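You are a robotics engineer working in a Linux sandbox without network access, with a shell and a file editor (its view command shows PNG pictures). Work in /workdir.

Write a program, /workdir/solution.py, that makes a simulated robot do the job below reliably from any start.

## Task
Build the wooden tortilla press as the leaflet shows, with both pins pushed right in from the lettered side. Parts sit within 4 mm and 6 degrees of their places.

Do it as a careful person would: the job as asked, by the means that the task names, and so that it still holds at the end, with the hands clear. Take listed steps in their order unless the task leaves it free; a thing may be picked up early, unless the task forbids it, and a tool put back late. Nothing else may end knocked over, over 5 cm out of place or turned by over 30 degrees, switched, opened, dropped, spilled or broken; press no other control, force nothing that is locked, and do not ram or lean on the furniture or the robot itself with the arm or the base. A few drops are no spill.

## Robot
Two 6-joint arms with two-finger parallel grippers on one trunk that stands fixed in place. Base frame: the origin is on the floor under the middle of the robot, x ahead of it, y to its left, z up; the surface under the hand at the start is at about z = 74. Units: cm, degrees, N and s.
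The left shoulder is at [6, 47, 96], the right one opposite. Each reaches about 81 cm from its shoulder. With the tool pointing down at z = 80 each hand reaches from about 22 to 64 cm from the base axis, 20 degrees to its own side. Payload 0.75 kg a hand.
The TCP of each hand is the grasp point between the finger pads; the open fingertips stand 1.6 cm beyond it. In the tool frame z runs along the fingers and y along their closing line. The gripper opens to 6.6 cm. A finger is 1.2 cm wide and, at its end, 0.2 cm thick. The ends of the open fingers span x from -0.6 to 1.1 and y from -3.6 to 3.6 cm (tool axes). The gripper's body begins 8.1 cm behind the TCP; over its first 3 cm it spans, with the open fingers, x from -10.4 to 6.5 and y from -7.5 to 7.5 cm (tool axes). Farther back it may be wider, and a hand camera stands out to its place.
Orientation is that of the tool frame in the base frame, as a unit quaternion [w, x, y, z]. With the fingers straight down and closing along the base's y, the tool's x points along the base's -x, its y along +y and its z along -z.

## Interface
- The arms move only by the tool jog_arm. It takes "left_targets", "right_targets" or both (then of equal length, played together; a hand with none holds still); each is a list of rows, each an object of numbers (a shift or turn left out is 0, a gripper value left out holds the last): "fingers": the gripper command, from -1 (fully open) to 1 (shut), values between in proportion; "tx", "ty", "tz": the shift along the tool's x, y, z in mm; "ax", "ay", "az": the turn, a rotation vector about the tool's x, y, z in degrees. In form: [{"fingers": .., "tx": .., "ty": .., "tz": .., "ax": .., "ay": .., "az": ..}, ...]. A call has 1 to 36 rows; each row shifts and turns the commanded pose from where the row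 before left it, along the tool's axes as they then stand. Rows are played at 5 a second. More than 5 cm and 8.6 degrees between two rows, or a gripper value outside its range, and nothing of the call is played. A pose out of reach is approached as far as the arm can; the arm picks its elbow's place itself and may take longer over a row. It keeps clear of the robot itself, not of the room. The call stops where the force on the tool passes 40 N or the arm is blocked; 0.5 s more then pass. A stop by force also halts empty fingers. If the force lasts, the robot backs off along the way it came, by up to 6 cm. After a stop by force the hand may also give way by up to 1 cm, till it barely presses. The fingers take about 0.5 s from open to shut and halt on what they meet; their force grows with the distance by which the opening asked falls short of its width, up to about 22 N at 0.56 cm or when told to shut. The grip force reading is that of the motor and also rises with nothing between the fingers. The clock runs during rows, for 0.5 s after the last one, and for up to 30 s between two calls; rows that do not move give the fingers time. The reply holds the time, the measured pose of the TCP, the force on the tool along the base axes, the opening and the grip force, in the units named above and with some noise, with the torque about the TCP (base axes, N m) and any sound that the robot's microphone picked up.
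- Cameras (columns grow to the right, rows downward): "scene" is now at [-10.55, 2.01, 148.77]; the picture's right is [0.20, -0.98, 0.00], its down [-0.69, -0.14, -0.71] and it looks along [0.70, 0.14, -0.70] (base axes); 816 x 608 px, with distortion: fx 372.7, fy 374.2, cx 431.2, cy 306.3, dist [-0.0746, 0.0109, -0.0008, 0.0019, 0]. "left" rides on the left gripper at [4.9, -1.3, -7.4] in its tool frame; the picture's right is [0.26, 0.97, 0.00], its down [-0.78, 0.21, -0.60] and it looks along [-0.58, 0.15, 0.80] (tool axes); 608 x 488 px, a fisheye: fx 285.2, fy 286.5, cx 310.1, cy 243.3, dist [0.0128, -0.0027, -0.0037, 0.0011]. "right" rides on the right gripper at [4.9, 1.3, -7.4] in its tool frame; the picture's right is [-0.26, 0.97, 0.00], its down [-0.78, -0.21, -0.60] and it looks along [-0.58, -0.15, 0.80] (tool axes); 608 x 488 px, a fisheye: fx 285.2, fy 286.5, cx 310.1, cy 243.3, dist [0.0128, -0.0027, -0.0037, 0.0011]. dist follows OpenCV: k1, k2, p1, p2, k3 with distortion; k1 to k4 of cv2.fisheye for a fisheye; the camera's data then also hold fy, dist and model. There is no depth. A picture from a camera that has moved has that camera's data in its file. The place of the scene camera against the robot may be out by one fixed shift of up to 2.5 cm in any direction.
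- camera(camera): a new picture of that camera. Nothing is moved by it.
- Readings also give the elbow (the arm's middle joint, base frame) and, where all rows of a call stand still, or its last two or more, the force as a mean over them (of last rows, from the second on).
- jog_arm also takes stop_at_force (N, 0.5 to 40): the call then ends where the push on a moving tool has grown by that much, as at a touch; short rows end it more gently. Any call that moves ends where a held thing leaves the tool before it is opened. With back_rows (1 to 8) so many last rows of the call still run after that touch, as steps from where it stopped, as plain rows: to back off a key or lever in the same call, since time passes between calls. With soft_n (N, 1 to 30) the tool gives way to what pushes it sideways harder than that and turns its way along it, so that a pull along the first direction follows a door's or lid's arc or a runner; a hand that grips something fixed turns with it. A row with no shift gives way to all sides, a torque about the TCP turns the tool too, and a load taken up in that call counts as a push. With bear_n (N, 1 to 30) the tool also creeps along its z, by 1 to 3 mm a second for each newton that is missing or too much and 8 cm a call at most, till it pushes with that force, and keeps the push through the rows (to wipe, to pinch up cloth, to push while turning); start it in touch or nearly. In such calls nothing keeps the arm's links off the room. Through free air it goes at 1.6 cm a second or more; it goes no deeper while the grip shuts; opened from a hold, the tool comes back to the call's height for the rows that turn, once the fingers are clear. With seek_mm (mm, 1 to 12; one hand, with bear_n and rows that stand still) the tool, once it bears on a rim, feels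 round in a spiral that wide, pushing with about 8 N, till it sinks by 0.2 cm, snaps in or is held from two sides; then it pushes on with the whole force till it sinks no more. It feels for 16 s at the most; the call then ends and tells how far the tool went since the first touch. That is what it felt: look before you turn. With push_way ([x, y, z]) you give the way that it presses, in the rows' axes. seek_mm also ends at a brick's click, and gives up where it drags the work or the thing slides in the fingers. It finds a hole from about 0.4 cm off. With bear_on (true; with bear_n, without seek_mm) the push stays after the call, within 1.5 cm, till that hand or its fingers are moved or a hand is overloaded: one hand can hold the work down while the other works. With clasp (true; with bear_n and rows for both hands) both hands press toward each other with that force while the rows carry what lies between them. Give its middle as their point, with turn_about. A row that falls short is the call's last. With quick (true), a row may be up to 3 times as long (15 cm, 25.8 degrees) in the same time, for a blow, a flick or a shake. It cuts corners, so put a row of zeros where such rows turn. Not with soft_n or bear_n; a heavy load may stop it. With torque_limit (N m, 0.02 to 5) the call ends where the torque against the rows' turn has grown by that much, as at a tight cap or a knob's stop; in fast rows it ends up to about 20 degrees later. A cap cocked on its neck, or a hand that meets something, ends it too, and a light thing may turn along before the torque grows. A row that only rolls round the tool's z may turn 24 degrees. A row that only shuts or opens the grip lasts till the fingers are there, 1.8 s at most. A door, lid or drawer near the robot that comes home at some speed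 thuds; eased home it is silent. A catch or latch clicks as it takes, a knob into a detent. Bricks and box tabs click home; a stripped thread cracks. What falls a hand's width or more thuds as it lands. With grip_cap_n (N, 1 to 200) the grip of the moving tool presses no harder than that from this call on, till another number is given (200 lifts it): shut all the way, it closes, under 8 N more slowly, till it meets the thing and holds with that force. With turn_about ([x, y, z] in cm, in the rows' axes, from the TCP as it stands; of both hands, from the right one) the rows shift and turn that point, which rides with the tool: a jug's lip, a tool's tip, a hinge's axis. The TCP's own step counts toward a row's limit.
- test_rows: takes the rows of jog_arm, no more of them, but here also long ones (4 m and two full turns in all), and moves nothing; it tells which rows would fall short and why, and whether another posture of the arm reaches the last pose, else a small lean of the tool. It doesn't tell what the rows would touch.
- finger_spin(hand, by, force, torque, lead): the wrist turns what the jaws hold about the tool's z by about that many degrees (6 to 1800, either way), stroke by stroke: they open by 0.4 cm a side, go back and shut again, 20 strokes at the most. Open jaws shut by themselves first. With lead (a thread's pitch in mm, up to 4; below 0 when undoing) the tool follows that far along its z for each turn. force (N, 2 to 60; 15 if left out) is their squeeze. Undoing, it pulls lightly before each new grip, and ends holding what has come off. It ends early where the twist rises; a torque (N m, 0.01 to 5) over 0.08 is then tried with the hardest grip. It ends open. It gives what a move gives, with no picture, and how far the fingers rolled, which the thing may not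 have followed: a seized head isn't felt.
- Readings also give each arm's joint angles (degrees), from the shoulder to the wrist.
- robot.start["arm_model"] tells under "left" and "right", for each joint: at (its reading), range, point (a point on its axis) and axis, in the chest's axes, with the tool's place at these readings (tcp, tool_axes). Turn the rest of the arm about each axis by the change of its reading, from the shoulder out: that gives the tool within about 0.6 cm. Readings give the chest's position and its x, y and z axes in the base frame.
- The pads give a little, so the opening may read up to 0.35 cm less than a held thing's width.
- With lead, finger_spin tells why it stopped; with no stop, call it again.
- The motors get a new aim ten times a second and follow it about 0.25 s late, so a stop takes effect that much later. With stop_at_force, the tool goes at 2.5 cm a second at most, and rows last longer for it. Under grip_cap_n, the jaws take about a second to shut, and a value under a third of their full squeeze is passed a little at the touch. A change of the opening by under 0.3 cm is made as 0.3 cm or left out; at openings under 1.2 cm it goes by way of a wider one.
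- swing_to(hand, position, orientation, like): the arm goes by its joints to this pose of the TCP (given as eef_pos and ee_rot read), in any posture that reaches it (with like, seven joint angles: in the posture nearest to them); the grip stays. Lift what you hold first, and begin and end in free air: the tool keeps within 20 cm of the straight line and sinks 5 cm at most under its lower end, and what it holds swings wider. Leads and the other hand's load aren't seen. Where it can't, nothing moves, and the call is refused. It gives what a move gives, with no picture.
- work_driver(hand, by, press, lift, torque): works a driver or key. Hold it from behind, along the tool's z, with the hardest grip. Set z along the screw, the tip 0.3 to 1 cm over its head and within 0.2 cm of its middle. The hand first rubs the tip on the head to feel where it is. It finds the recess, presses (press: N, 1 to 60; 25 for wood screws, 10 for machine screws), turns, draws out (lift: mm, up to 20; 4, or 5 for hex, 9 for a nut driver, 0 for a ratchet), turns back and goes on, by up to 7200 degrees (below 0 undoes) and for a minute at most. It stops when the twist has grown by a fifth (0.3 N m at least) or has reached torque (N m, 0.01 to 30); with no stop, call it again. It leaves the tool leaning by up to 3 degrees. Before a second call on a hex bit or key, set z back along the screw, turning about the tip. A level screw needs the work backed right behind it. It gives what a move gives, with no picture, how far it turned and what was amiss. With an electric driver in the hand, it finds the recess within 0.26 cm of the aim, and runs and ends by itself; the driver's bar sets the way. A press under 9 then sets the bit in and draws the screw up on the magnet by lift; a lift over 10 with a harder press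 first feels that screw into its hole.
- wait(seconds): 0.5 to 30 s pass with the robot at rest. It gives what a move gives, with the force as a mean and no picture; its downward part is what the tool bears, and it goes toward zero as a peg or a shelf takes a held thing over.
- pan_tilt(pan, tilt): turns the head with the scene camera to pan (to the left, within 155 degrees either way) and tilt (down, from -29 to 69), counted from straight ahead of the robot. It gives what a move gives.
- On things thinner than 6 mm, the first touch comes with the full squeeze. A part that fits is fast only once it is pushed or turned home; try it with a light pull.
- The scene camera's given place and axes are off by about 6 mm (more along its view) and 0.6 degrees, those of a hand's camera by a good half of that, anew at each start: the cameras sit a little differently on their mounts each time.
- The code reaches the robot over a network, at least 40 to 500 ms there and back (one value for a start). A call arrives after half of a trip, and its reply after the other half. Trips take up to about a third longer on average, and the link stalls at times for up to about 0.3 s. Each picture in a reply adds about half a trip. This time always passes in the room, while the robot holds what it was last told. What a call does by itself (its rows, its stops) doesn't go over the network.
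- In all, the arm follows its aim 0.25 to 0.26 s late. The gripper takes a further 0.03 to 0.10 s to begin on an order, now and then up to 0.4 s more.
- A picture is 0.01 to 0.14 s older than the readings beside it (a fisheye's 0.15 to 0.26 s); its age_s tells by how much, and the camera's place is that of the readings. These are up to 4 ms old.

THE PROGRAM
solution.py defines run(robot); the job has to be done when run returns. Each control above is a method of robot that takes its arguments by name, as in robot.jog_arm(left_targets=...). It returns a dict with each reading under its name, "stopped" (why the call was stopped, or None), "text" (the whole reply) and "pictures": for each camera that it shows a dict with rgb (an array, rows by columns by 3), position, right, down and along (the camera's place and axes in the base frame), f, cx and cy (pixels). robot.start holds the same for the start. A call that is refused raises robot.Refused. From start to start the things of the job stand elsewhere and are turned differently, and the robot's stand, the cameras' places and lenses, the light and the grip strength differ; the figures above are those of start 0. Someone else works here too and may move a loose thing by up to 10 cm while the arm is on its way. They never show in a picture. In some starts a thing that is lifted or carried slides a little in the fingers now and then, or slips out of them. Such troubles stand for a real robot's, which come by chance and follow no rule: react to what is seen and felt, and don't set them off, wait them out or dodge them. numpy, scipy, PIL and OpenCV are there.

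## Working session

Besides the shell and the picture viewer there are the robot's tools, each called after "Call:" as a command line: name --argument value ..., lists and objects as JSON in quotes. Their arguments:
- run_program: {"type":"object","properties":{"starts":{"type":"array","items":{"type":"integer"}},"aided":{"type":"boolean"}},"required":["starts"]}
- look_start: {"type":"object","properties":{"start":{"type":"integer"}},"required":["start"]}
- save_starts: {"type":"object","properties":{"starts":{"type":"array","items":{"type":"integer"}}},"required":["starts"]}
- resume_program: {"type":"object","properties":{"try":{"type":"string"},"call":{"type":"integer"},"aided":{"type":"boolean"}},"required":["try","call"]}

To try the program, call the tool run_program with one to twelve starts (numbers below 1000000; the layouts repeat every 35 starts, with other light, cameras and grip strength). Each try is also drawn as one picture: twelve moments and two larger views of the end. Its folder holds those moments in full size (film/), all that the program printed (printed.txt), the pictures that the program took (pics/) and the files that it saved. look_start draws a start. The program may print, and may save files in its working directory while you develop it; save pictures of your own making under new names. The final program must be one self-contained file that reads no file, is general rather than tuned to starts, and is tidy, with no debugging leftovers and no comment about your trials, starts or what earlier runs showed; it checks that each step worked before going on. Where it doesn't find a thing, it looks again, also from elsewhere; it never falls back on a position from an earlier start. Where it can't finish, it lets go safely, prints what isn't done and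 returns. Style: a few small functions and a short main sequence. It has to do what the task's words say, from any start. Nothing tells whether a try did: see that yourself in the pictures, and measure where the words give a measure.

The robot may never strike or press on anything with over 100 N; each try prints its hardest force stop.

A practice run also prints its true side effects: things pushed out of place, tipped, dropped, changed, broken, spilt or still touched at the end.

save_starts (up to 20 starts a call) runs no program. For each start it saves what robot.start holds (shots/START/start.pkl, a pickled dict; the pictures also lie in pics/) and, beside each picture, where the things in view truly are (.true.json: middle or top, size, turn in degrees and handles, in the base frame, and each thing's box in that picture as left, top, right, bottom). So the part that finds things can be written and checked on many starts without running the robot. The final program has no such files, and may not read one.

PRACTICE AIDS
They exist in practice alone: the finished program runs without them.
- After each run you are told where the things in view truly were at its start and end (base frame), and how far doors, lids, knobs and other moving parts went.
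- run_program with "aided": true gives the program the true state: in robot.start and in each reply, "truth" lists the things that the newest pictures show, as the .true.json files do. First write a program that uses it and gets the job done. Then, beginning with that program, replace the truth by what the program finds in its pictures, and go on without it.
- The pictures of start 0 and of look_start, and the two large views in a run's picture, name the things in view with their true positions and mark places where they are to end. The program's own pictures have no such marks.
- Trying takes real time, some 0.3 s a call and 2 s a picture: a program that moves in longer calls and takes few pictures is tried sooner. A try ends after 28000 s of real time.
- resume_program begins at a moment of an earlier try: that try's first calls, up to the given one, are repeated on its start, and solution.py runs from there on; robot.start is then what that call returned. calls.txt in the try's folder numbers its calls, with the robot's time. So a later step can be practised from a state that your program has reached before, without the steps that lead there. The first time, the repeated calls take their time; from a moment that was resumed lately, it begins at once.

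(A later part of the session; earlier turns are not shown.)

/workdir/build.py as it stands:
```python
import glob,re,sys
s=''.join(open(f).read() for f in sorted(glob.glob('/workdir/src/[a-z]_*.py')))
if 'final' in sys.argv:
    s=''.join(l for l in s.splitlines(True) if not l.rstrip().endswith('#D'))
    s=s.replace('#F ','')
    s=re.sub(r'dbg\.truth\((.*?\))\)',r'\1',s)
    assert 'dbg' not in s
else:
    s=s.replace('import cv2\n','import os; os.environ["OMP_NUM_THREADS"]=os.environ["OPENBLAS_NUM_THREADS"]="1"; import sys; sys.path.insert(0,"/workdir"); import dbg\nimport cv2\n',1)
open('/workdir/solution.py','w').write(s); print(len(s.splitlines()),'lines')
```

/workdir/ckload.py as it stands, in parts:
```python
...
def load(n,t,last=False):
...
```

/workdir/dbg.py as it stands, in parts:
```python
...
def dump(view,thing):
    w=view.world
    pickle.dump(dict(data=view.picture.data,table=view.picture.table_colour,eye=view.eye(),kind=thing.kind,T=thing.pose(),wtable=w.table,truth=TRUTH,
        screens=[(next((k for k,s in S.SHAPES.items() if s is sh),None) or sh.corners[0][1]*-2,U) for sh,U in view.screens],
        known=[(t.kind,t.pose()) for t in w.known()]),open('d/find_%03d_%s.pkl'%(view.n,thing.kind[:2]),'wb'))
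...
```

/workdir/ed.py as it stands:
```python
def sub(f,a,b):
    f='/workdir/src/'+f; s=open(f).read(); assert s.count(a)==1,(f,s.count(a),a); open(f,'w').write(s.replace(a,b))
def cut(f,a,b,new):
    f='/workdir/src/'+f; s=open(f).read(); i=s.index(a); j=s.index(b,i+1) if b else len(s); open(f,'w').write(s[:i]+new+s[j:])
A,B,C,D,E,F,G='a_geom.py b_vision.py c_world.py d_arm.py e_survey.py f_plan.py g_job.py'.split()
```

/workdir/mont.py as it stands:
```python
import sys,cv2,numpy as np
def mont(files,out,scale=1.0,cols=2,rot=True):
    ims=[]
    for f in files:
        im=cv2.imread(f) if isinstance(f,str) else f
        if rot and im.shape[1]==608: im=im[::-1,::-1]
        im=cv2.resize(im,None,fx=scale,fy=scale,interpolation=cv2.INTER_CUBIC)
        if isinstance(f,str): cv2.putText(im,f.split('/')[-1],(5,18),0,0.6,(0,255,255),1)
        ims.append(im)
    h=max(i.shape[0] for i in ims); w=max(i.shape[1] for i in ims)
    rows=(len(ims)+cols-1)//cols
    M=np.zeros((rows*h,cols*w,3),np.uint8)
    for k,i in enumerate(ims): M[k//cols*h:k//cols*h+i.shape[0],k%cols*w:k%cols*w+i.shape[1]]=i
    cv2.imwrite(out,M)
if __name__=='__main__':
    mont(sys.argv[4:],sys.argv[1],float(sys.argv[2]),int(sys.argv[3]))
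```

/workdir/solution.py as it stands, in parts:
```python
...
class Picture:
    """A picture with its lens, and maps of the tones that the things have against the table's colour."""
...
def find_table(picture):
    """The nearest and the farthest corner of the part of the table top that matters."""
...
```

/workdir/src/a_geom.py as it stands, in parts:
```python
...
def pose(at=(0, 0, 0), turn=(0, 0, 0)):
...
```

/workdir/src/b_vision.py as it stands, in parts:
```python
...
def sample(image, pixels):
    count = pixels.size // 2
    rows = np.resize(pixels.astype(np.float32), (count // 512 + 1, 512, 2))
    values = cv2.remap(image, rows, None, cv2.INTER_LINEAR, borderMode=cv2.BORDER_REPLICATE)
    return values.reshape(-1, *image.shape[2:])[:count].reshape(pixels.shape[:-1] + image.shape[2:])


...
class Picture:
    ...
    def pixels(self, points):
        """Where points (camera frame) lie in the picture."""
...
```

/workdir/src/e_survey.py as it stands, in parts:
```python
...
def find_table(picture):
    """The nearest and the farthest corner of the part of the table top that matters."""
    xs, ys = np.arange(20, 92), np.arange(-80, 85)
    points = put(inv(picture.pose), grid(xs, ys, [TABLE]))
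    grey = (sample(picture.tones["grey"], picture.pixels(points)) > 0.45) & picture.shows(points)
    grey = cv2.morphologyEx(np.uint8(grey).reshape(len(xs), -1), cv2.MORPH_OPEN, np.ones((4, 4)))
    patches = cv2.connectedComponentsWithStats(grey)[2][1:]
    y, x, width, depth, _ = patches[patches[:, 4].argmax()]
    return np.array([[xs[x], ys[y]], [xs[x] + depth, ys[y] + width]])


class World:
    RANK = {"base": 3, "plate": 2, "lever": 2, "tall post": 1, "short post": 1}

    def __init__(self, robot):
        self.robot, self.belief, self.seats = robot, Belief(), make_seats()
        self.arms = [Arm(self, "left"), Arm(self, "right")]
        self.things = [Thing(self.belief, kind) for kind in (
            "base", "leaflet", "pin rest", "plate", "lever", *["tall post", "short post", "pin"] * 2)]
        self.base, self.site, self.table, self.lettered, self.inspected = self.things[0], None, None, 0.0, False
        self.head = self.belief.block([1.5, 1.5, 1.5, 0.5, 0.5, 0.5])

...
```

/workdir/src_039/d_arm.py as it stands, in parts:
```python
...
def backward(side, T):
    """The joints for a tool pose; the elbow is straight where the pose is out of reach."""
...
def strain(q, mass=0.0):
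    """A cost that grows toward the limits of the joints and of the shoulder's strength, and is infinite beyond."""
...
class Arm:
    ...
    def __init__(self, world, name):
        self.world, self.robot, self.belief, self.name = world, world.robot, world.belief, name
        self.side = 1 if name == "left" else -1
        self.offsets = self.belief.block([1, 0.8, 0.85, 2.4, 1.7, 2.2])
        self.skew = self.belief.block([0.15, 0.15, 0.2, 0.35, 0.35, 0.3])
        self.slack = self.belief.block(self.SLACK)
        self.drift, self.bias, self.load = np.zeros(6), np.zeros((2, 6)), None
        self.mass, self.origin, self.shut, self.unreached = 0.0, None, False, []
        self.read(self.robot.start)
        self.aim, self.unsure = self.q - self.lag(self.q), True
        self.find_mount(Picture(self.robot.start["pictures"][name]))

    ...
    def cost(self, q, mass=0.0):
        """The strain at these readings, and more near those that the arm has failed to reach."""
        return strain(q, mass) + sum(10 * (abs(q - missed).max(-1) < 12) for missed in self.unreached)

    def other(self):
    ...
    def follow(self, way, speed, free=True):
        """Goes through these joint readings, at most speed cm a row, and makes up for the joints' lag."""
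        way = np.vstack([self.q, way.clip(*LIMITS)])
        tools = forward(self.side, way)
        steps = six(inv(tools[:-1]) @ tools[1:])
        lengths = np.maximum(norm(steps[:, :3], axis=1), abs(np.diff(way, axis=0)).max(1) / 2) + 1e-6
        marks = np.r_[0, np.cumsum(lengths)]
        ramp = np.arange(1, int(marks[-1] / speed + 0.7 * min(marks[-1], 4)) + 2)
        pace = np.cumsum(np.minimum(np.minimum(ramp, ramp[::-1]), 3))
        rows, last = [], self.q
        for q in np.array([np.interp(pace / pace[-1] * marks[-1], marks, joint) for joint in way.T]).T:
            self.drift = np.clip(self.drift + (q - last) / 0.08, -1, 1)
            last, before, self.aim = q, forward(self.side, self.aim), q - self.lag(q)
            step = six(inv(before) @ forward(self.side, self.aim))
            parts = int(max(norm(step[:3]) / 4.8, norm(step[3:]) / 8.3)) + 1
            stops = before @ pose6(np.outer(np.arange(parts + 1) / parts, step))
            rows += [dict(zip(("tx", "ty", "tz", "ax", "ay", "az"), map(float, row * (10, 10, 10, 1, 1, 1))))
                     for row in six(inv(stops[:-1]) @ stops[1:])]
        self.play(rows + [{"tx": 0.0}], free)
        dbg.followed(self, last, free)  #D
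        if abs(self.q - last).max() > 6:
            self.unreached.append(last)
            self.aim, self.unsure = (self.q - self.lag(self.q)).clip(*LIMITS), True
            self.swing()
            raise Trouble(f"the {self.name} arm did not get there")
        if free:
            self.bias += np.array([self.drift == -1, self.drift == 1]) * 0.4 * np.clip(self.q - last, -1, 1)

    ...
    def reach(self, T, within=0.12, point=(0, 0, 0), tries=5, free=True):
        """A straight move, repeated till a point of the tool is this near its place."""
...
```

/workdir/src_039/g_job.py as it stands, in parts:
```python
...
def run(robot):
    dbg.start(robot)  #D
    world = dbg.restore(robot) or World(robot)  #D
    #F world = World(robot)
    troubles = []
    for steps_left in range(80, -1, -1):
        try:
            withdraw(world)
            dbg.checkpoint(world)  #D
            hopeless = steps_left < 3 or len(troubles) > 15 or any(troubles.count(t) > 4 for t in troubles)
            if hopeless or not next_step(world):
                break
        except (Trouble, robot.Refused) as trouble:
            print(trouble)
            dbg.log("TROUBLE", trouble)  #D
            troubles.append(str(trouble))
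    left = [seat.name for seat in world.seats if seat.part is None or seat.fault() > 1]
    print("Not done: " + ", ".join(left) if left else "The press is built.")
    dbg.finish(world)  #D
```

View /workdir/runs/040_start223/film.png

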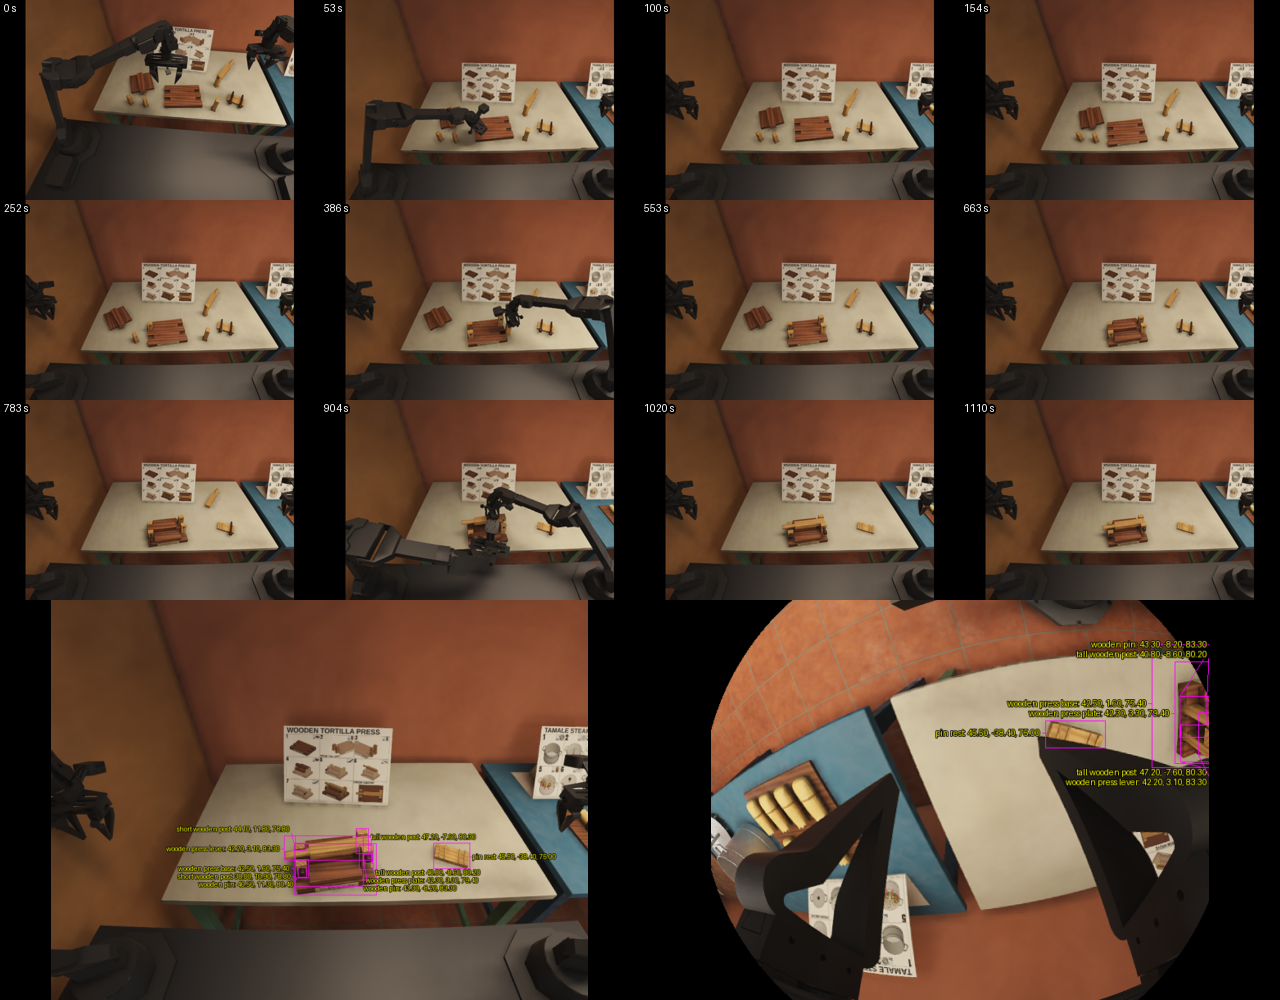

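```bash
cd /workdir && grep -v "jog_arm$\|camera$\|pan_tilt$" runs/040_start223/calls.txt | tr '\n' ';'; echo; sed -n 24,110p runs/040_start223/calls.txt | tr '\n' ';'; ls runs/040_start223/pics | grep png | sed -n 1,60p | tr '\n' ' '
```

```text
2 5.6 s swing_to;4 9.2 s swing_to;62 153.1 s swing_to;313 526.0 s swing_to;526 857.7 s swing_to;
24 58.7 s jog_arm;25 58.8 s camera;26 64.0 s jog_arm;27 65.3 s jog_arm;28 70.5 s jog_arm;29 70.6 s camera;30 72.2 s jog_arm;31 77.1 s jog_arm;32 77.2 s camera;33 78.8 s jog_arm;34 82.2 s jog_arm;35 82.3 s camera;36 87.5 s jog_arm;37 88.5 s pan_tilt;38 88.6 s camera;39 100.1 s jog_arm;40 104.9 s jog_arm;41 105.0 s camera;42 107.0 s jog_arm;43 107.1 s camera;44 108.4 s jog_arm;45 109.4 s jog_arm;46 110.5 s jog_arm;47 112.5 s jog_arm;48 113.7 s jog_arm;49 121.2 s jog_arm;50 121.3 s camera;51 127.9 s jog_arm;52 128.0 s camera;53 136.0 s jog_arm;54 137.0 s jog_arm;55 137.1 s camera;56 139.7 s jog_arm;57 139.8 s camera;58 142.5 s jog_arm;59 143.7 s jog_arm;60 146.0 s jog_arm;61 152.3 s jog_arm;62 153.1 s swing_to;63 154.2 s pan_tilt;64 154.3 s camera;65 169.4 s jog_arm;66 173.4 s jog_arm;67 173.6 s camera;68 175.4 s jog_arm;69 175.5 s camera;70 176.9 s jog_arm;71 177.9 s jog_arm;72 179.9 s jog_arm;73 181.1 s jog_arm;74 184.1 s jog_arm;75 184.2 s camera;76 187.0 s jog_arm;77 187.1 s camera;78 188.7 s jog_arm;79 188.8 s camera;80 190.2 s jog_arm;81 192.2 s jog_arm;82 194.5 s jog_arm;83 194.6 s camera;84 198.6 s jog_arm;85 199.7 s pan_tilt;86 199.8 s camera;87 207.4 s jog_arm;88 213.4 s jog_arm;89 213.6 s camera;90 215.5 s jog_arm;91 215.6 s camera;92 217.0 s jog_arm;93 218.0 s jog_arm;94 220.0 s jog_arm;95 221.2 s jog_arm;96 223.2 s jog_arm;97 223.3 s camera;98 227.6 s jog_arm;99 227.7 s camera;100 229.1 s jog_arm;101 230.1 s jog_arm;102 231.1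 s jog_arm;103 231.2 s camera;104 233.3 s jog_arm;105 233.4 s camera;106 235.4 s jog_arm;107 235.5 s camera;108 237.5 s jog_arm;109 237.6 s camera;110 239.4 s jog_arm;000_left.png 000_right.png 000_scene.png 007_scene.png 011_left.png 015_left.png 021_left.png 025_left.png 029_left.png 033_left.png 039_right.png 043_right.png 047_right.png 051_scene.png 055_right.png 058_right.png 067_right.png 070_right.png 074_right.png 076_right.png 085_scene.png 089_left.png 091_left.png 098_left.png 100_left.png 102_left.png 107_left.png 110_scene.png 114_left.png 116_left.png 122_left.png 125_left.png 129_left.png 131_left.png 133_left.png 135_left.png 137_left.png 140_left.png 144_left.png 147_scene.png 150_left.png 152_left.png 159_left.png 161_left.png 163_left.png 165_left.png 167_left.png 170_left.png 172_left.png 174_left.png 178_left.png 181_scene.png 184_right.png 186_right.png 193_right.png 195_right.png 199_right.png 201_right.png 203_right.png 206_right.png 
```

```bash
cd /workdir && python3 mont.py tmp/v.jpg 0.75 3 runs/040_start223/pics/{055_right,058_right,067_right,070_right,074_right,076_right}.png; python3 - <<'EOF'
import json,numpy as np,solution as S
np.set_printoptions(precision=1,suppress=True)
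for n in '055 058 067 070 074 076'.split():
    d=json.load(open(f'runs/040_start223/pics/{n}_right.json')); C=S.pose(d['position']); C[:3,:3]=np.c_[d['right'],d['down'],d['along']]
    M=S.pose([4.9,1.3,-7.4]); M[:3,:3]=np.c_[[-0.26,0.97,0],[-0.78,-0.21,-0.60],[-0.58,-0.15,0.80]]
    T=C@np.linalg.inv(M); print(n,T[:3,3],S.backward(-1,T))
EOF
```

```text
055 [ 46.1 -12.5  82.6] [ 48.5  70.9  30.  -21.1  97.1 -47.6]
058 [ 46.  -12.3  80.2] [ 48.5  72.5  31.3 -20.5  94.  -45.9]
067 [ 31.1 -10.1  76.8] [51.9 63.6 56.7  8.7 86.2 12.2]
070 [29.6 -0.1 77.1] [52.5 63.3 57.4 32.2 67.9 61.2]
074 [39.8 11.7 77.5] [ 54.2  79.6  24.3  25.3  53.2 126.2]
076 [40.3 11.8 77.5] [ 55.1  77.6  28.2  21.9  48.  133.2]
```

View /workdir/tmp/v.jpg

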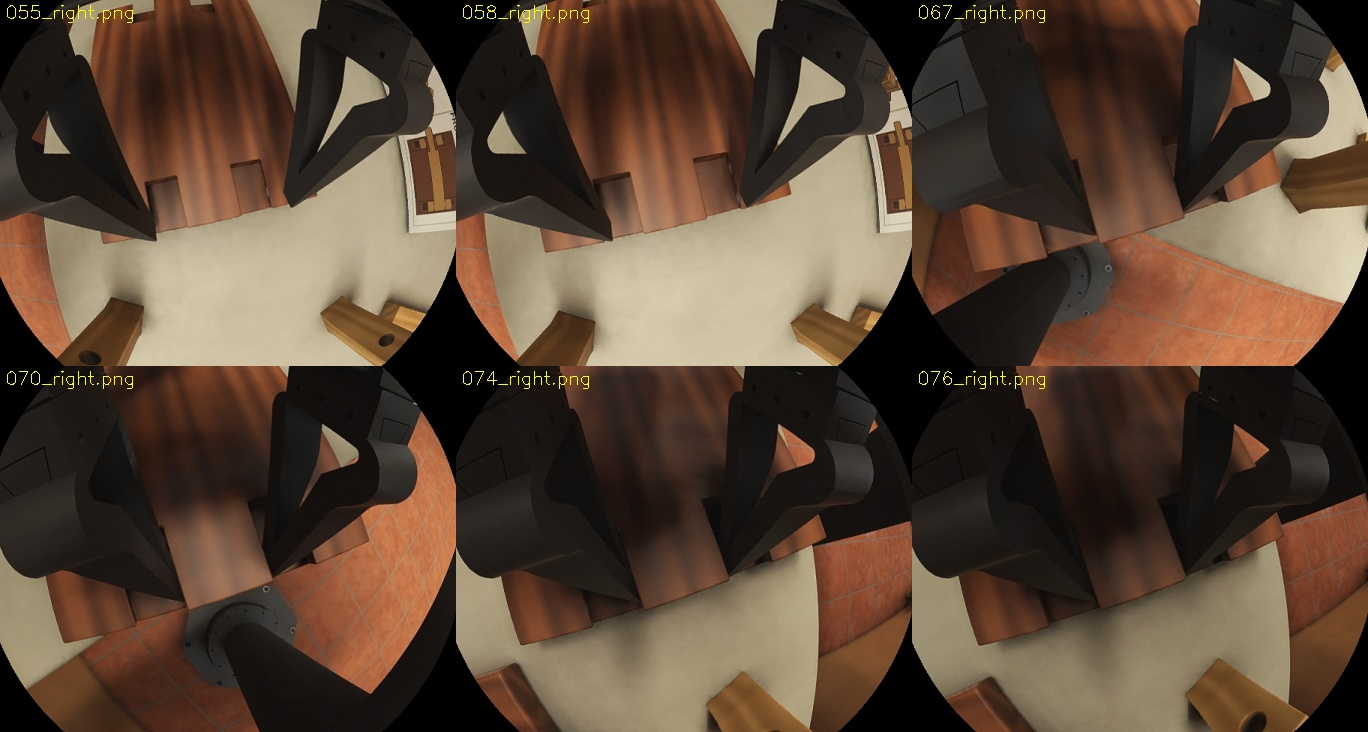

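```bash
cd /workdir && python3 - <<'EOF'
from ed import *
sub(D,"self.shut, self.unreached = 0.0","self.shut, self.shunned = 0.0")
sub(D,'''        """The strain at these readings, and more near those that the arm has failed to reach."""
        return strain(q, mass) + sum(10 * (abs(q - missed).max(-1) < 12) for missed in self.unreached)
''','''        """The strain at these readings, and more near those at which things have gone wrong."""
        return strain(q, mass) + sum(cost * (abs(q - bad).max(-1) < 12) for bad, cost in self.shunned)
''')
sub(D,"self.unreached.append(last)","self.shunned.append((last, 10))")
sub(G,'''            troubles.append(str(trouble))
''','''            arm = max(world.arms, key=lambda a: a.time)
            arm.shunned.append((arm.q, troubles.count(str(trouble))))
            troubles.append(str(trouble))
''')
EOF
python3 build.py; python3 - <<'EOF'
import glob,os
calls=[l.split() for l in open('/workdir/runs/036_start217/calls.txt')]
cams=[c for c in calls if c[3]=='camera']
pics=sorted(f for f in os.listdir('/workdir/runs/036_start217/pics') if f.endswith('png') and not f.startswith('000'))
pics.sort(key=lambda f:int(f.split('_')[0]))
print(len(cams),len(pics))
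print(' '.join('%s@%s'%(p[:-4],c[1]) for p,c in zip(pics,cams) if float(c[1])>700))
EOF
```

```text
1937 lines
223 223
398_right@700.1 401_left@703.4 402_right@704.0 405_left@707.4 406_right@708.0 409_left@717.9 410_right@718.4 412_left@721.0 413_right@721.5 415_left@724.0 416_right@724.5 418_left@726.9 419_right@727.5 421_left@729.9 422_right@730.5 427_left@736.2 428_right@736.7 432_scene@750.1 435_left@757.4 446_left@777.5 449_scene@784.5 452_right@792.9 455_scene@800.9 458_right@808.1 460_right@810.8 466_right@820.5 470_right@834.4 471_left@835.0 476_right@841.3 477_left@841.8 483_right@847.7 484_left@848.2 486_right@851.2 487_left@851.8 489_right@854.4 490_left@855.0 492_right@857.7 493_left@858.2 497_right@864.3 498_left@864.9 502_scene@877.5 505_left@884.6 516_left@907.7 519_scene@914.8 522_left@924.8 532_left@945.3 535_scene@955.7 538_right@964.5 540_right@967.1 546_right@976.4 550_right@991.1 551_left@991.6 556_right@997.8 557_left@998.4 562_right@1004.1 563_left@1004.7 566_right@1006.9 567_left@1007.4 569_right@1010.4 570_left@1010.9 572_right@1013.9 573_left@1014.4 575_right@1017.0 576_left@1017.5 580_right@1024.0 581_left@1024.5 585_scene@1039.1 587_scene@1042.1 590_right@1049.4 592_right@1051.8 598_right@1061.7 602_right@1074.0 603_left@1074.5 608_right@1080.6 609_left@1081.2 614_right@1087.1 615_left@1087.6 617_right@1089.6 618_left@1090.2 620_right@1093.1 621_left@1093.7 623_right@1096.4 624_left@1096.9 627_right@1099.6 628_left@1100.2 632_right@1106.2 633_left@1106.8 637_scene@1118.8 640_right@1125.7 650_right@1146.6 653_scene@1153.6 656_right@1160.3 667_right@1181.8 670_scene@1188.8 673_left@1196.0 676_left@1203.7 680_right@1216.1 683_right@1223.0 686_scene@1230.0
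```

```bash
cd /workdir && python3 - <<'EOF'
import cv2,mont
d='runs/036_start217/pics/'
ims=[cv2.resize(cv2.imread(d+n+'.png')[230:420,330:640],None,fx=2,fy=2,interpolation=cv2.INTER_CUBIC) for n in('449_scene','455_scene','585_scene','587_scene')]+[d+'452_right.png',d+'458_right.png']
mont.mont(ims,'tmp/v.jpg',1.0,2)
EOF
```

```text
(no output)
```

View /workdir/tmp/v.jpg

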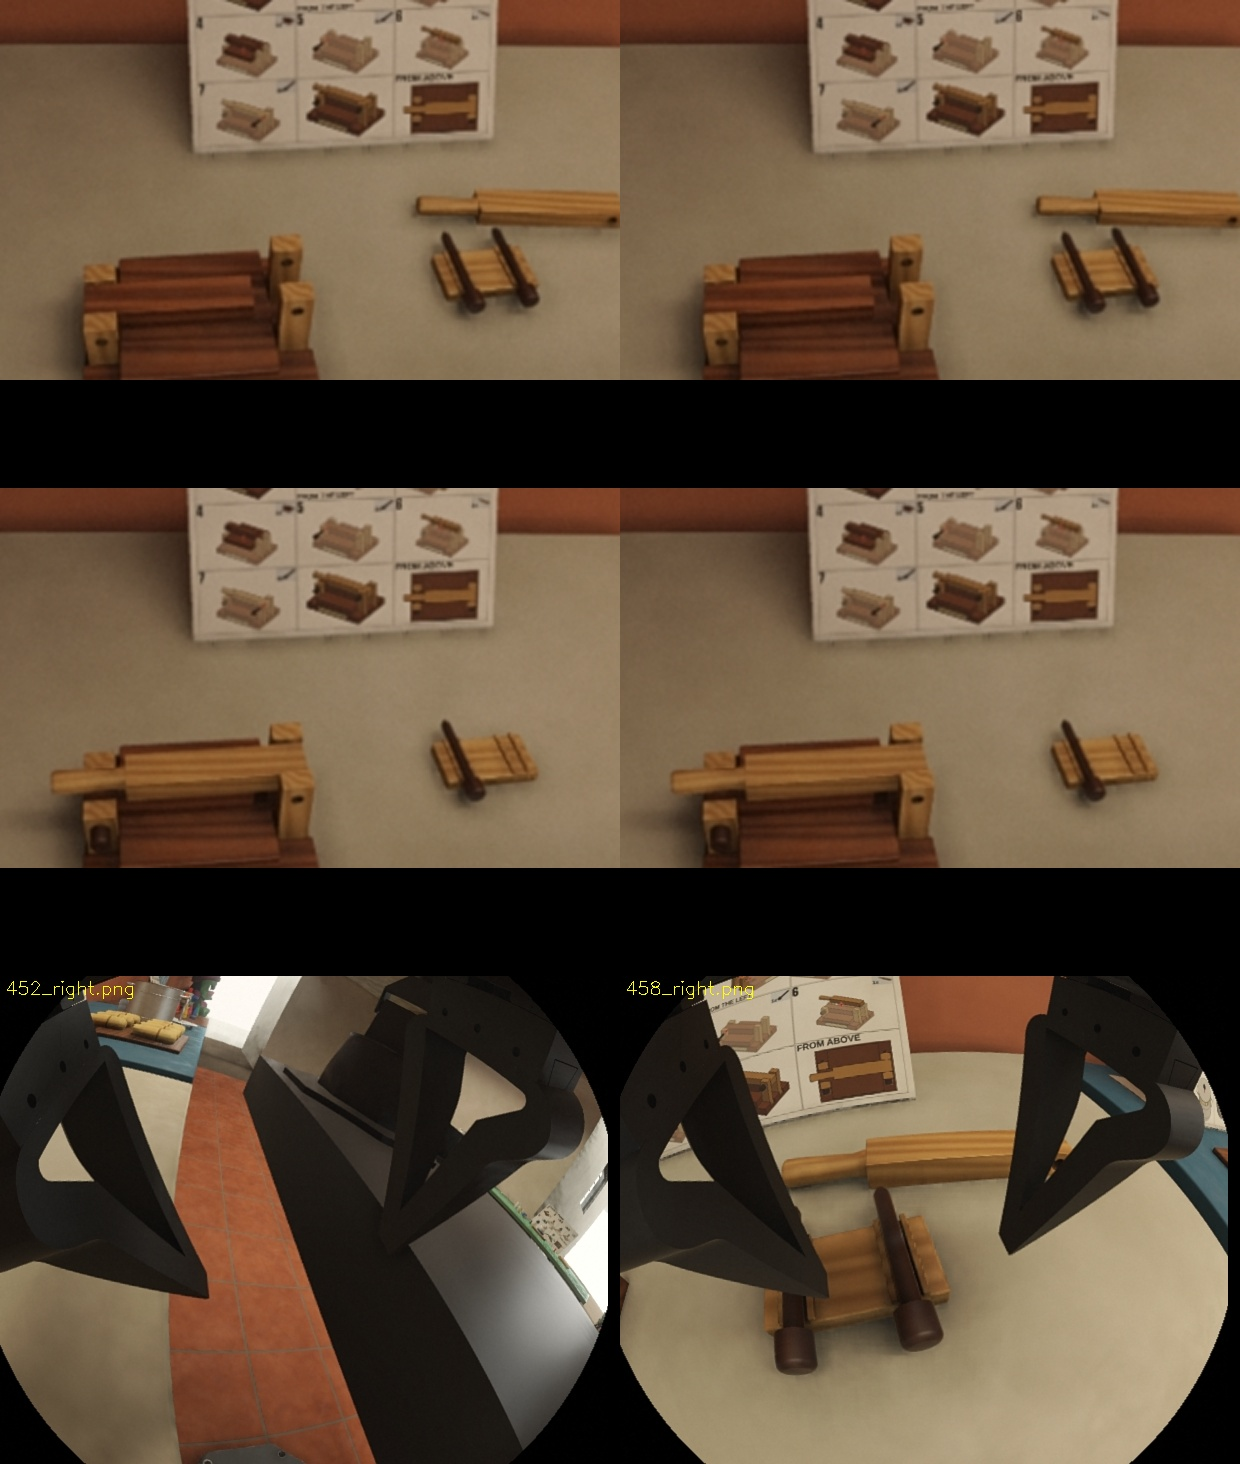

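Call:
save_starts --starts '[217,219]'

```text
shots/217: start.pkl, pics/000_scene.true.json, pics/000_right.true.json, pics/000_left.true.json
shots/219: start.pkl, pics/000_scene.true.json, pics/000_right.true.json, pics/000_left.true.json
```

```bash
cd /workdir && python3 t82.py 036_start217 8; grep "find\|FILE\| pin " tmp/rp/log.txt | cut -c1-150; python3 mont.py tmp/v.jpg 0.9 1 tmp/rp/d/000.jpg
```

```text
   0.0 FILE /008_scene.png
   0.0   find base 0.93 next 0.41 at [ 46.9 -11.1  75.4] up 1.0 yaw -72 err None
   0.0   find leaflet 0.69 next 0.34 at [ 80.5 -19.1  87.3] up 1.0 yaw 5 err None
   0.0   find pin rest 0.84 next 0.50 at [ 50.  -32.5  74.8] up 1.0 yaw -84 err None
   0.0       pic 0 pin rest 0.84 n 159 e [ 0.04  0.07 -0.06  0.08  0.09  0.71] sd [0.07 0.09 0.11 0.23 0.2  0.58]
   0.0   find plate 0.90 next 0.67 at [48.2 26.5 76.6] up 1.0 yaw -21 err None
   0.0   find lever 0.94 next 0.71 at [ 60.  -39.3  75.3] up 1.0 yaw -93 err None
   0.0   find tall post 0.89 next 0.70 at [ 37.1 -37.4  79. ] up 1.0 yaw -159 err None
   0.0   find short post 0.94 next 0.89 at [38.4 11.3 77.6] up 1.0 yaw -96 err None
   0.0   find pin 0.83 next 0.83 at [ 22.8 -28.5  76.2] up 1.0 yaw -91 err None
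   0.0       pic 0 pin 0.74 n 118 e [-0.03  0.02  0.03 -0.03 -0.02 -0.2 ] sd [0.08 0.07 0.13 0.18 0.15 0.44]
   0.0   find tall post 0.83 next 0.81 at [ 42.8 -43.5  79.1] up 1.0 yaw 54 err None
   0.0   find short post 0.89 next 0.57 at [29.4 14.3 77.6] up 1.0 yaw -174 err None
   0.0   find pin 0.83 next 0.80 at [23.2 20.5 76.2] up 1.0 yaw 90 err None
   0.0       pic 0 pin 0.71 n 117 e [ 0.06 -0.01 -0.   -0.    0.   -0.5 ] sd [0.07 0.07 0.14 0.17 0.14 0.45]
   0.0 FILE s/013_left.png
   0.0 FILE s/017_left.png
   0.0 FILE s/021_left.png
   0.0       pic 3 pin rest 0.82 n 107 e [-0.07 -0.17  0.09  0.03 -0.34 -0.42] sd [0.11 0.03 0.04 0.17 0.13 0.37]
   0.0 FILE /027_right.png
   0.0 FILE /031_right.png
   0.0 FILE /034_right.png
   0.0 FILE /038_scene.png
   0.0       pic 7 pin rest 0.84 n 159 e [-0.06  0.05 -0.04  0.01  0.04  0.12] sd [0.06 0.07 0.09 0.16 0.14 0.41]
   0.0       pic 7 pin 0.74 n 118 e [ 0.04  0.01  0.02 -0.01 -0.01 -0.19] sd [0.07 0.05 0.1  0.15 0.13 0.36]
   0.0       pic 7 pin 0.74 n 118 e [ 0.05  0.02  0.01 -0.01 -0.01 -0.29] sd [0.07 0.06 0.1  0.15 0.13 0.44]
   0.0       pic 7 pin 0.74 n 117 e [-0.09  0.03  0.01  0.01 -0.01  0.06] sd [0.06 0.06 0.1  0.14 0.13 0.36]
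   0.0       pic 7 pin 0.73 n 117 e [-0.13  0.03  0.02  0.01 -0.02  0.16] sd [0.07 0.06 0.1  0.14 0.13 0.44]
```

View /workdir/tmp/v.jpg

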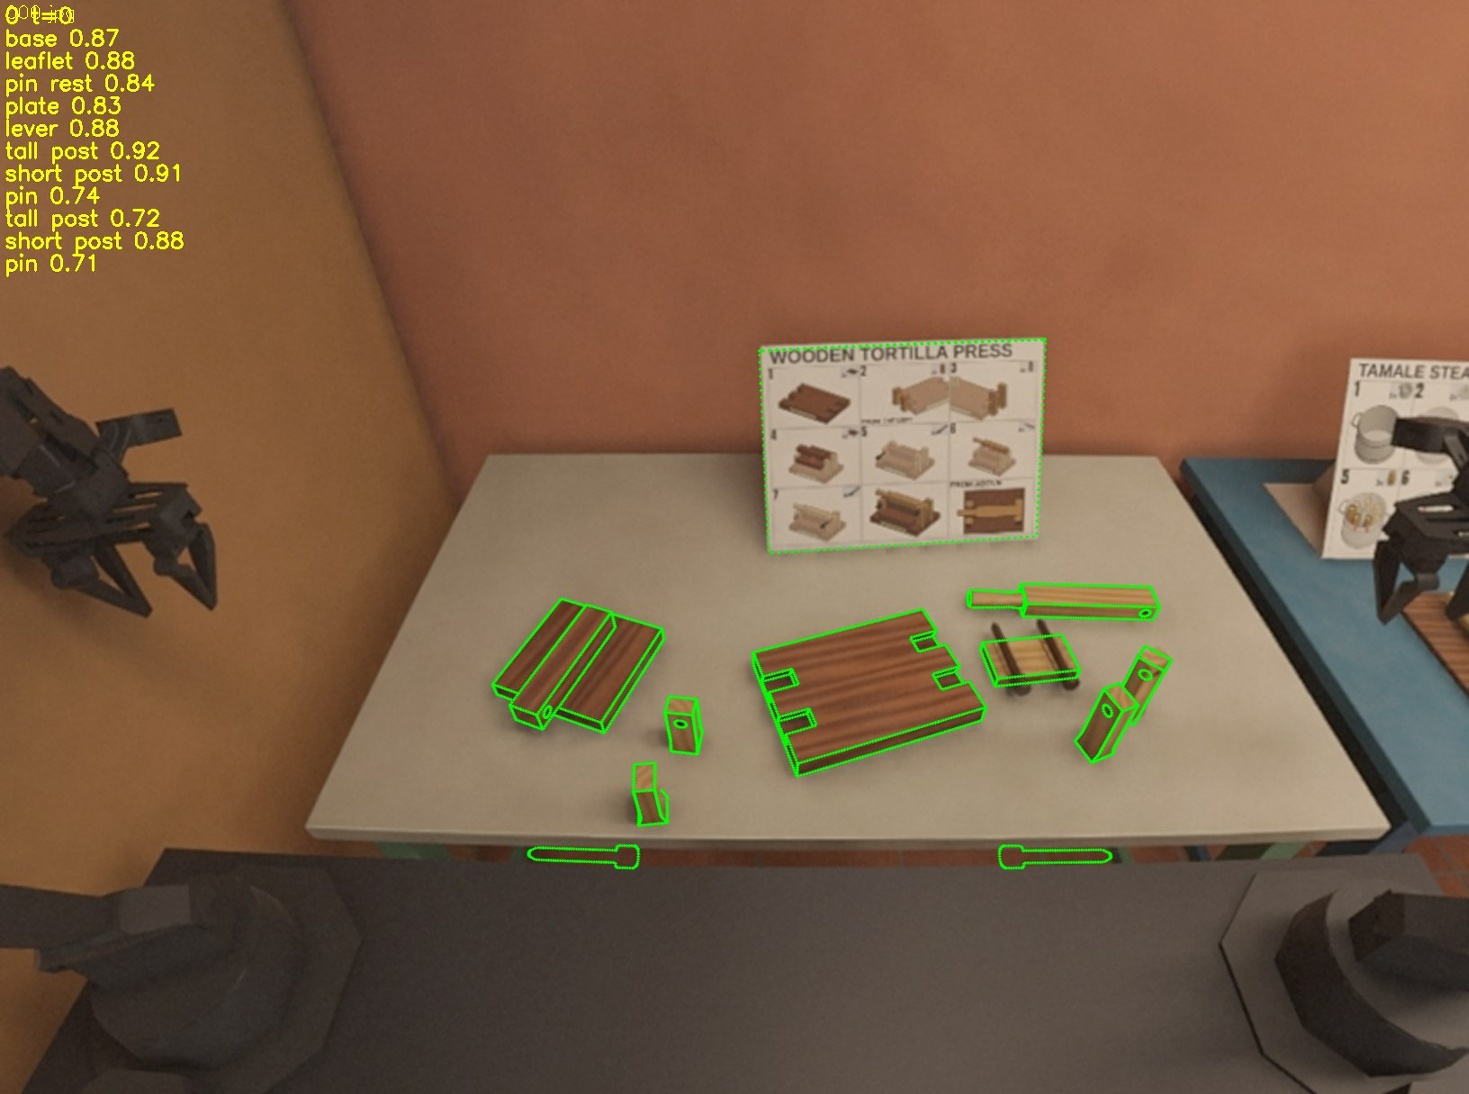

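```bash
cd /workdir && cat > t86.py <<'EOF'
import sys,json,glob,cv2,numpy as np,os
import solution as S, dbg
def pic(f):
    d=json.load(open(f[:-4]+'.json')); d['rgb']=cv2.imread(f)[...,::-1].copy(); return d
res={}
for run in sorted(glob.glob('runs/0[234]*_start*')):
    fs=sorted(glob.glob(run+'/pics/0*_scene.png'))
    if len(fs)<2 or int(fs[1].split('/')[-1][:3])>10: continue
    n=int(run.split('start')[1])
    if n in res: continue
    res[n]=(S.find_table(S.Picture(pic(fs[1]))).ravel().tolist(),fs[1])
for l in range(35): print(l,*['%d:%s'%(n,res[n][0]) for n in res if n%35==l])
json.dump(res,open('tmp/tables.json','w'))
EOF
python3 t86.py
```

```text
0 70:[28, -40, 92, 84] 105:[24, -42, 92, 80] 140:[24, -42, 92, 80] 210:[25, -41, 92, 84]
1 71:[23, -63, 92, 61] 1:[25, -65, 92, 59] 141:[27, -62, 92, 61] 211:[28, -61, 92, 62]
2 72:[25, -64, 92, 59] 142:[20, -69, 92, 56] 212:[27, -67, 92, 58]
3 73:[32, -67, 92, 55] 3:[32, -67, 92, 56] 143:[31, -65, 92, 56] 213:[31, -70, 92, 54]
4 74:[20, -46, 92, 75] 109:[20, -45, 92, 77] 144:[20, -47, 92, 72] 214:[20, -67, 92, 76]
5 75:[25, -50, 92, 75] 145:[26, -49, 92, 74] 215:[27, -49, 92, 72]
6 76:[30, -63, 92, 61] 6:[31, -59, 92, 63] 146:[31, -60, 92, 64] 216:[30, -62, 92, 61]
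7 77:[24, -64, 92, 59] 147:[27, -68, 92, 55] 217:[20, -69, 92, 55]
8 78:[30, -56, 92, 68] 8:[30, -58, 92, 64] 148:[30, -57, 92, 65] 218:[32, -56, 92, 66]
9 79:[24, -53, 92, 70] 114:[25, -49, 92, 73] 149:[24, -52, 92, 72] 219:[27, -54, 92, 71]
10 115:[32, -64, 92, 58] 150:[29, -63, 92, 59] 220:[32, -65, 92, 58]
11 11:[30, -57, 92, 64] 116:[30, -58, 92, 63] 151:[31, -57, 92, 65] 221:[29, -56, 92, 66]
12 47:[29, -59, 92, 63] 82:[31, -60, 92, 63] 117:[31, -56, 92, 67] 152:[30, -56, 92, 67] 222:[31, -60, 92, 63]
13 13:[30, -67, 92, 54] 118:[30, -69, 92, 54] 153:[29, -69, 92, 53] 223:[30, -68, 92, 55]
14 84:[20, -36, 92, 85] 119:[20, -36, 92, 85] 224:[23, -35, 92, 85]
15 50:[27, -52, 92, 72] 85:[26, -52, 92, 70] 120:[23, -55, 92, 67] 225:[25, -54, 92, 68]
16 16:[24, -51, 92, 72] 121:[24, -53, 92, 70] 226:[24, -52, 92, 70]
17 122:[29, -63, 92, 57] 227:[32, -66, 92, 57]
18 53:[34, -51, 92, 73] 18:[38, -52, 92, 71] 123:[34, -51, 92, 69] 228:[36, -50, 92, 72]
19 124:[25, -55, 92, 67] 229:[26, -56, 92, 65]
20 90:[23, -50, 92, 73] 125:[25, -54, 92, 68] 230:[24, -50, 92, 74]
21 21:[30, -59, 92, 63] 126:[31, -56, 92, 68] 231:[28, -59, 92, 64]
22 57:[26, -57, 92, 66] 127:[28, -56, 92, 68] 232:[24, -55, 92, 67]
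23 128:[22, -63, 92, 58] 233:[26, -61, 92, 61]
24 59:[29, -54, 92, 68] 24:[33, -57, 92, 64] 129:[30, -59, 92, 61]
25 60:[31, -61, 92, 61] 130:[28, -62, 92, 61]
26 61:[24, -65, 92, 57] 131:[25, -62, 92, 62]
27 62:[30, -46, 92, 75] 97:[33, -51, 92, 74] 27:[29, -51, 92, 73] 132:[29, -47, 92, 78]
28 63:[26, -42, 92, 81] 98:[24, -40, 92, 81] 133:[27, -41, 92, 83] 168:[24, -44, 92, 79]
29 64:[24, -61, 92, 63] 134:[23, -61, 92, 61]
30 65:[20, -45, 92, 75] 100:[20, -46, 92, 77] 135:[20, -48, 92, 74]
31 66:[28, -52, 92, 70] 31:[23, -53, 92, 69] 136:[25, -55, 92, 67]
32 67:[29, -56, 92, 65] 137:[25, -55, 92, 67]
33 68:[25, -57, 92, 63] 103:[25, -59, 92, 64] 138:[27, -56, 92, 65]
34 69:[26, -42, 92, 82] 104:[27, -39, 92, 84] 139:[29, -44, 92, 79]
```

```bash
cd /workdir && python3 - <<'EOF'
from ed import *
sub(E,'''    grey = cv2.morphologyEx(''','''    brightness = sample(picture.colours, picture.pixels(points))[:, 0]
    grey &= brightness > 0.65 * np.median(brightness[grey])
    grey = cv2.morphologyEx(''')
EOF
python3 build.py; cp tmp/tables.json tmp/tables0.json; python3 t86.py > /dev/null; python3 - <<'EOF'
import json
a=json.load(open('/workdir/tmp/tables0.json')); b=json.load(open('/workdir/tmp/tables.json'))
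for n in a:
    if a[n][0]!=b[n][0]: print(n,int(n)%35,a[n][0],b[n][0])
EOF
```

```text
1939 lines
47 12 [29, -59, 92, 63] [30, -59, 92, 63]
50 15 [27, -52, 92, 72] [28, -52, 92, 72]
53 18 [34, -51, 92, 73] [35, -51, 92, 73]
57 22 [26, -57, 92, 66] [27, -57, 92, 66]
59 24 [29, -54, 92, 68] [30, -54, 92, 67]
60 25 [31, -61, 92, 61] [33, -5, 92, 61]
61 26 [24, -65, 92, 57] [26, -65, 92, 56]
62 27 [30, -46, 92, 75] [31, -45, 92, 75]
63 28 [26, -42, 92, 81] [26, -42, 92, 65]
64 29 [24, -61, 92, 63] [25, -61, 92, 62]
65 30 [20, -45, 92, 75] [20, -44, 92, 75]
67 32 [29, -56, 92, 65] [29, -56, 92, 64]
68 33 [25, -57, 92, 63] [26, -57, 92, 63]
69 34 [26, -42, 92, 82] [27, -41, 92, 77]
71 1 [23, -63, 92, 61] [25, -63, 92, 61]
73 3 [32, -67, 92, 55] [33, -67, 92, 55]
74 4 [20, -46, 92, 75] [23, -46, 92, 75]
75 5 [25, -50, 92, 75] [26, -50, 92, 75]
76 6 [30, -63, 92, 61] [31, -63, 92, 61]
77 7 [24, -64, 92, 59] [25, -64, 92, 59]
78 8 [30, -56, 92, 68] [31, -56, 92, 68]
100 30 [20, -46, 92, 77] [22, -46, 92, 77]
103 33 [25, -59, 92, 64] [26, -59, 92, 52]
105 0 [24, -42, 92, 80] [25, -42, 92, 80]
82 12 [31, -60, 92, 63] [32, -60, 92, 54]
90 20 [23, -50, 92, 73] [24, -50, 92, 72]
97 27 [33, -51, 92, 74] [33, -51, 92, 64]
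98 28 [24, -40, 92, 81] [25, -40, 92, 81]
1 1 [25, -65, 92, 59] [26, -65, 92, 59]
11 11 [30, -57, 92, 64] [31, -57, 92, 64]
13 13 [30, -67, 92, 54] [31, -67, 92, 54]
16 16 [24, -51, 92, 72] [25, -51, 92, 72]
24 24 [33, -57, 92, 64] [33, -57, 92, 60]
27 27 [29, -51, 92, 73] [30, -51, 92, 73]
3 3 [32, -67, 92, 56] [33, -67, 92, 56]
31 31 [23, -53, 92, 69] [24, -53, 92, 69]
6 6 [31, -59, 92, 63] [31, -59, 92, 52]
8 8 [30, -58, 92, 64] [31, -58, 92, 64]
117 12 [31, -56, 92, 67] [32, -56, 92, 67]
118 13 [30, -69, 92, 54] [31, -69, 92, 54]
119 14 [20, -36, 92, 85] [20, -36, 92, 84]
120 15 [23, -55, 92, 67] [24, -55, 92, 67]
121 16 [24, -53, 92, 70] [25, -53, 92, 70]
122 17 [29, -63, 92, 57] [30, -63, 92, 57]
123 18 [34, -51, 92, 69] [34, -51, 92, 54]
124 19 [25, -55, 92, 67] [26, -55, 92, 67]
125 20 [25, -54, 92, 68] [26, -54, 92, 68]
128 23 [22, -63, 92, 58] [23, -63, 92, 58]
130 25 [28, -62, 92, 61] [29, -62, 92, 0]
131 26 [25, -62, 92, 62] [26, -62, 92, 62]
132 27 [29, -47, 92, 78] [30, -46, 92, 78]
133 28 [27, -41, 92, 83] [28, -41, 92, 80]
134 29 [23, -61, 92, 61] [24, -61, 92, 61]
136 31 [25, -55, 92, 67] [26, -55, 92, 67]
138 33 [27, -56, 92, 65] [28, -56, 92, 65]
139 34 [29, -44, 92, 79] [30, -44, 92, 79]
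140 0 [24, -42, 92, 80] [25, -42, 92, 67]
141 1 [27, -62, 92, 61] [28, -62, 92, 60]
142 2 [20, -69, 92, 56] [27, -69, 92, 56]
143 3 [31, -65, 92, 56] [32, -65, 92, 56]
145 5 [26, -49, 92, 74] [26, -49, 92, 73]
168 28 [24, -44, 92, 79] [25, -44, 92, 79]
152 12 [30, -56, 92, 67] [31, -56, 92, 65]
153 13 [29, -69, 92, 53] [31, -69, 92, 53]
211 1 [28, -61, 92, 62] [29, -61, 92, 62]
213 3 [31, -70, 92, 54] [32, -70, 92, 54]
214 4 [20, -67, 92, 76] [22, -47, 92, 76]
216 6 [30, -62, 92, 61] [31, -62, 92, 61]
217 7 [20, -69, 92, 55] [27, -69, 92, 55]
218 8 [32, -56, 92, 66] [33, -56, 92, 66]
219 9 [27, -54, 92, 71] [28, -54, 92, 71]
222 12 [31, -60, 92, 63] [32, -60, 92, 63]
223 13 [30, -68, 92, 55] [31, -67, 92, 54]
225 15 [25, -54, 92, 68] [26, -54, 92, 68]
227 17 [32, -66, 92, 57] [32, -66, 92, 48]
228 18 [36, -50, 92, 72] [37, -50, 92, 72]
229 19 [26, -56, 92, 65] [27, -56, 92, 65]
230 20 [24, -50, 92, 74] [25, -50, 92, 73]
231 21 [28, -59, 92, 64] [29, -59, 92, 64]
232 22 [24, -55, 92, 67] [25, -55, 92, 67]
233 23 [26, -61, 92, 61] [27, -60, 92, 61]
```

```bash
cd /workdir && python3 - <<'EOF'
from ed import *
cut(E,"    brightness = sample(","\n\nclass World",'''    grey = cv2.morphologyEx(np.uint8(grey).reshape(len(xs), -1), cv2.MORPH_OPEN, np.ones((4, 4)))
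    _, labels, patches, _ = cv2.connectedComponentsWithStats(grey)
    top = labels == 1 + patches[1:, 4].argmax()
    gap, across = xs[(top.sum(1) < 25) & (xs < 45)].max(initial=xs[0] - 1), ys[top.sum(0) > 10]
    return np.array([[gap, across[0]], [xs[top.any(1)][-1], across[-1]]]) + [(1, 0), (1, 1)]
''')
EOF
python3 build.py; python3 t86.py > /dev/null; python3 - <<'EOF'
import json
a=json.load(open('/workdir/tmp/tables0.json')); b=json.load(open('/workdir/tmp/tables.json'))
for n in a:
    if a[n][0]!=b[n][0]: print(n,int(n)%35,a[n][0],b[n][0])
EOF
```

```text
1938 lines
47 12 [29, -59, 92, 63] [30, -59, 92, 63]
53 18 [34, -51, 92, 73] [34, -51, 92, 72]
61 26 [24, -65, 92, 57] [25, -65, 92, 56]
62 27 [30, -46, 92, 75] [30, -45, 92, 75]
64 29 [24, -61, 92, 63] [25, -61, 92, 62]
65 30 [20, -45, 92, 75] [22, -45, 92, 75]
69 34 [26, -42, 92, 82] [27, -41, 92, 82]
71 1 [23, -63, 92, 61] [24, -63, 92, 61]
72 2 [25, -64, 92, 59] [26, -64, 92, 59]
74 4 [20, -46, 92, 75] [22, -46, 92, 75]
75 5 [25, -50, 92, 75] [26, -49, 92, 75]
77 7 [24, -64, 92, 59] [25, -64, 92, 58]
78 8 [30, -56, 92, 68] [31, -56, 92, 68]
79 9 [24, -53, 92, 70] [25, -53, 92, 70]
103 33 [25, -59, 92, 64] [26, -59, 92, 64]
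104 34 [27, -39, 92, 84] [28, -39, 92, 84]
82 12 [31, -60, 92, 63] [32, -60, 92, 63]
90 20 [23, -50, 92, 73] [24, -50, 92, 73]
97 27 [33, -51, 92, 74] [33, -50, 92, 74]
98 28 [24, -40, 92, 81] [25, -40, 92, 81]
1 1 [25, -65, 92, 59] [26, -65, 92, 59]
11 11 [30, -57, 92, 64] [31, -57, 92, 64]
13 13 [30, -67, 92, 54] [31, -67, 92, 54]
16 16 [24, -51, 92, 72] [25, -51, 92, 72]
27 27 [29, -51, 92, 73] [30, -51, 92, 73]
3 3 [32, -67, 92, 56] [33, -67, 92, 56]
31 31 [23, -53, 92, 69] [24, -53, 92, 69]
8 8 [30, -58, 92, 64] [31, -58, 92, 64]
120 15 [23, -55, 92, 67] [24, -55, 92, 67]
121 16 [24, -53, 92, 70] [25, -53, 92, 70]
122 17 [29, -63, 92, 57] [30, -63, 92, 57]
130 25 [28, -62, 92, 61] [29, -62, 92, 61]
131 26 [25, -62, 92, 62] [26, -62, 92, 62]
133 28 [27, -41, 92, 83] [28, -41, 92, 83]
134 29 [23, -61, 92, 61] [24, -61, 92, 61]
135 30 [20, -48, 92, 74] [20, -47, 92, 74]
139 34 [29, -44, 92, 79] [30, -43, 92, 79]
140 0 [24, -42, 92, 80] [25, -42, 92, 79]
142 2 [20, -69, 92, 56] [27, -69, 92, 56]
143 3 [31, -65, 92, 56] [32, -65, 92, 56]
144 4 [20, -47, 92, 72] [23, -47, 92, 72]
152 12 [30, -56, 92, 67] [31, -56, 92, 67]
153 13 [29, -69, 92, 53] [30, -69, 92, 53]
212 2 [27, -67, 92, 58] [28, -67, 92, 58]
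213 3 [31, -70, 92, 54] [32, -70, 92, 54]
214 4 [20, -67, 92, 76] [20, -47, 92, 76]
217 7 [20, -69, 92, 55] [27, -69, 92, 55]
223 13 [30, -68, 92, 55] [31, -67, 92, 55]
225 15 [25, -54, 92, 68] [26, -54, 92, 68]
230 20 [24, -50, 92, 74] [25, -50, 92, 74]
231 21 [28, -59, 92, 64] [29, -59, 92, 64]
232 22 [24, -55, 92, 67] [25, -55, 92, 67]
233 23 [26, -61, 92, 61] [26, -60, 92, 61]
```

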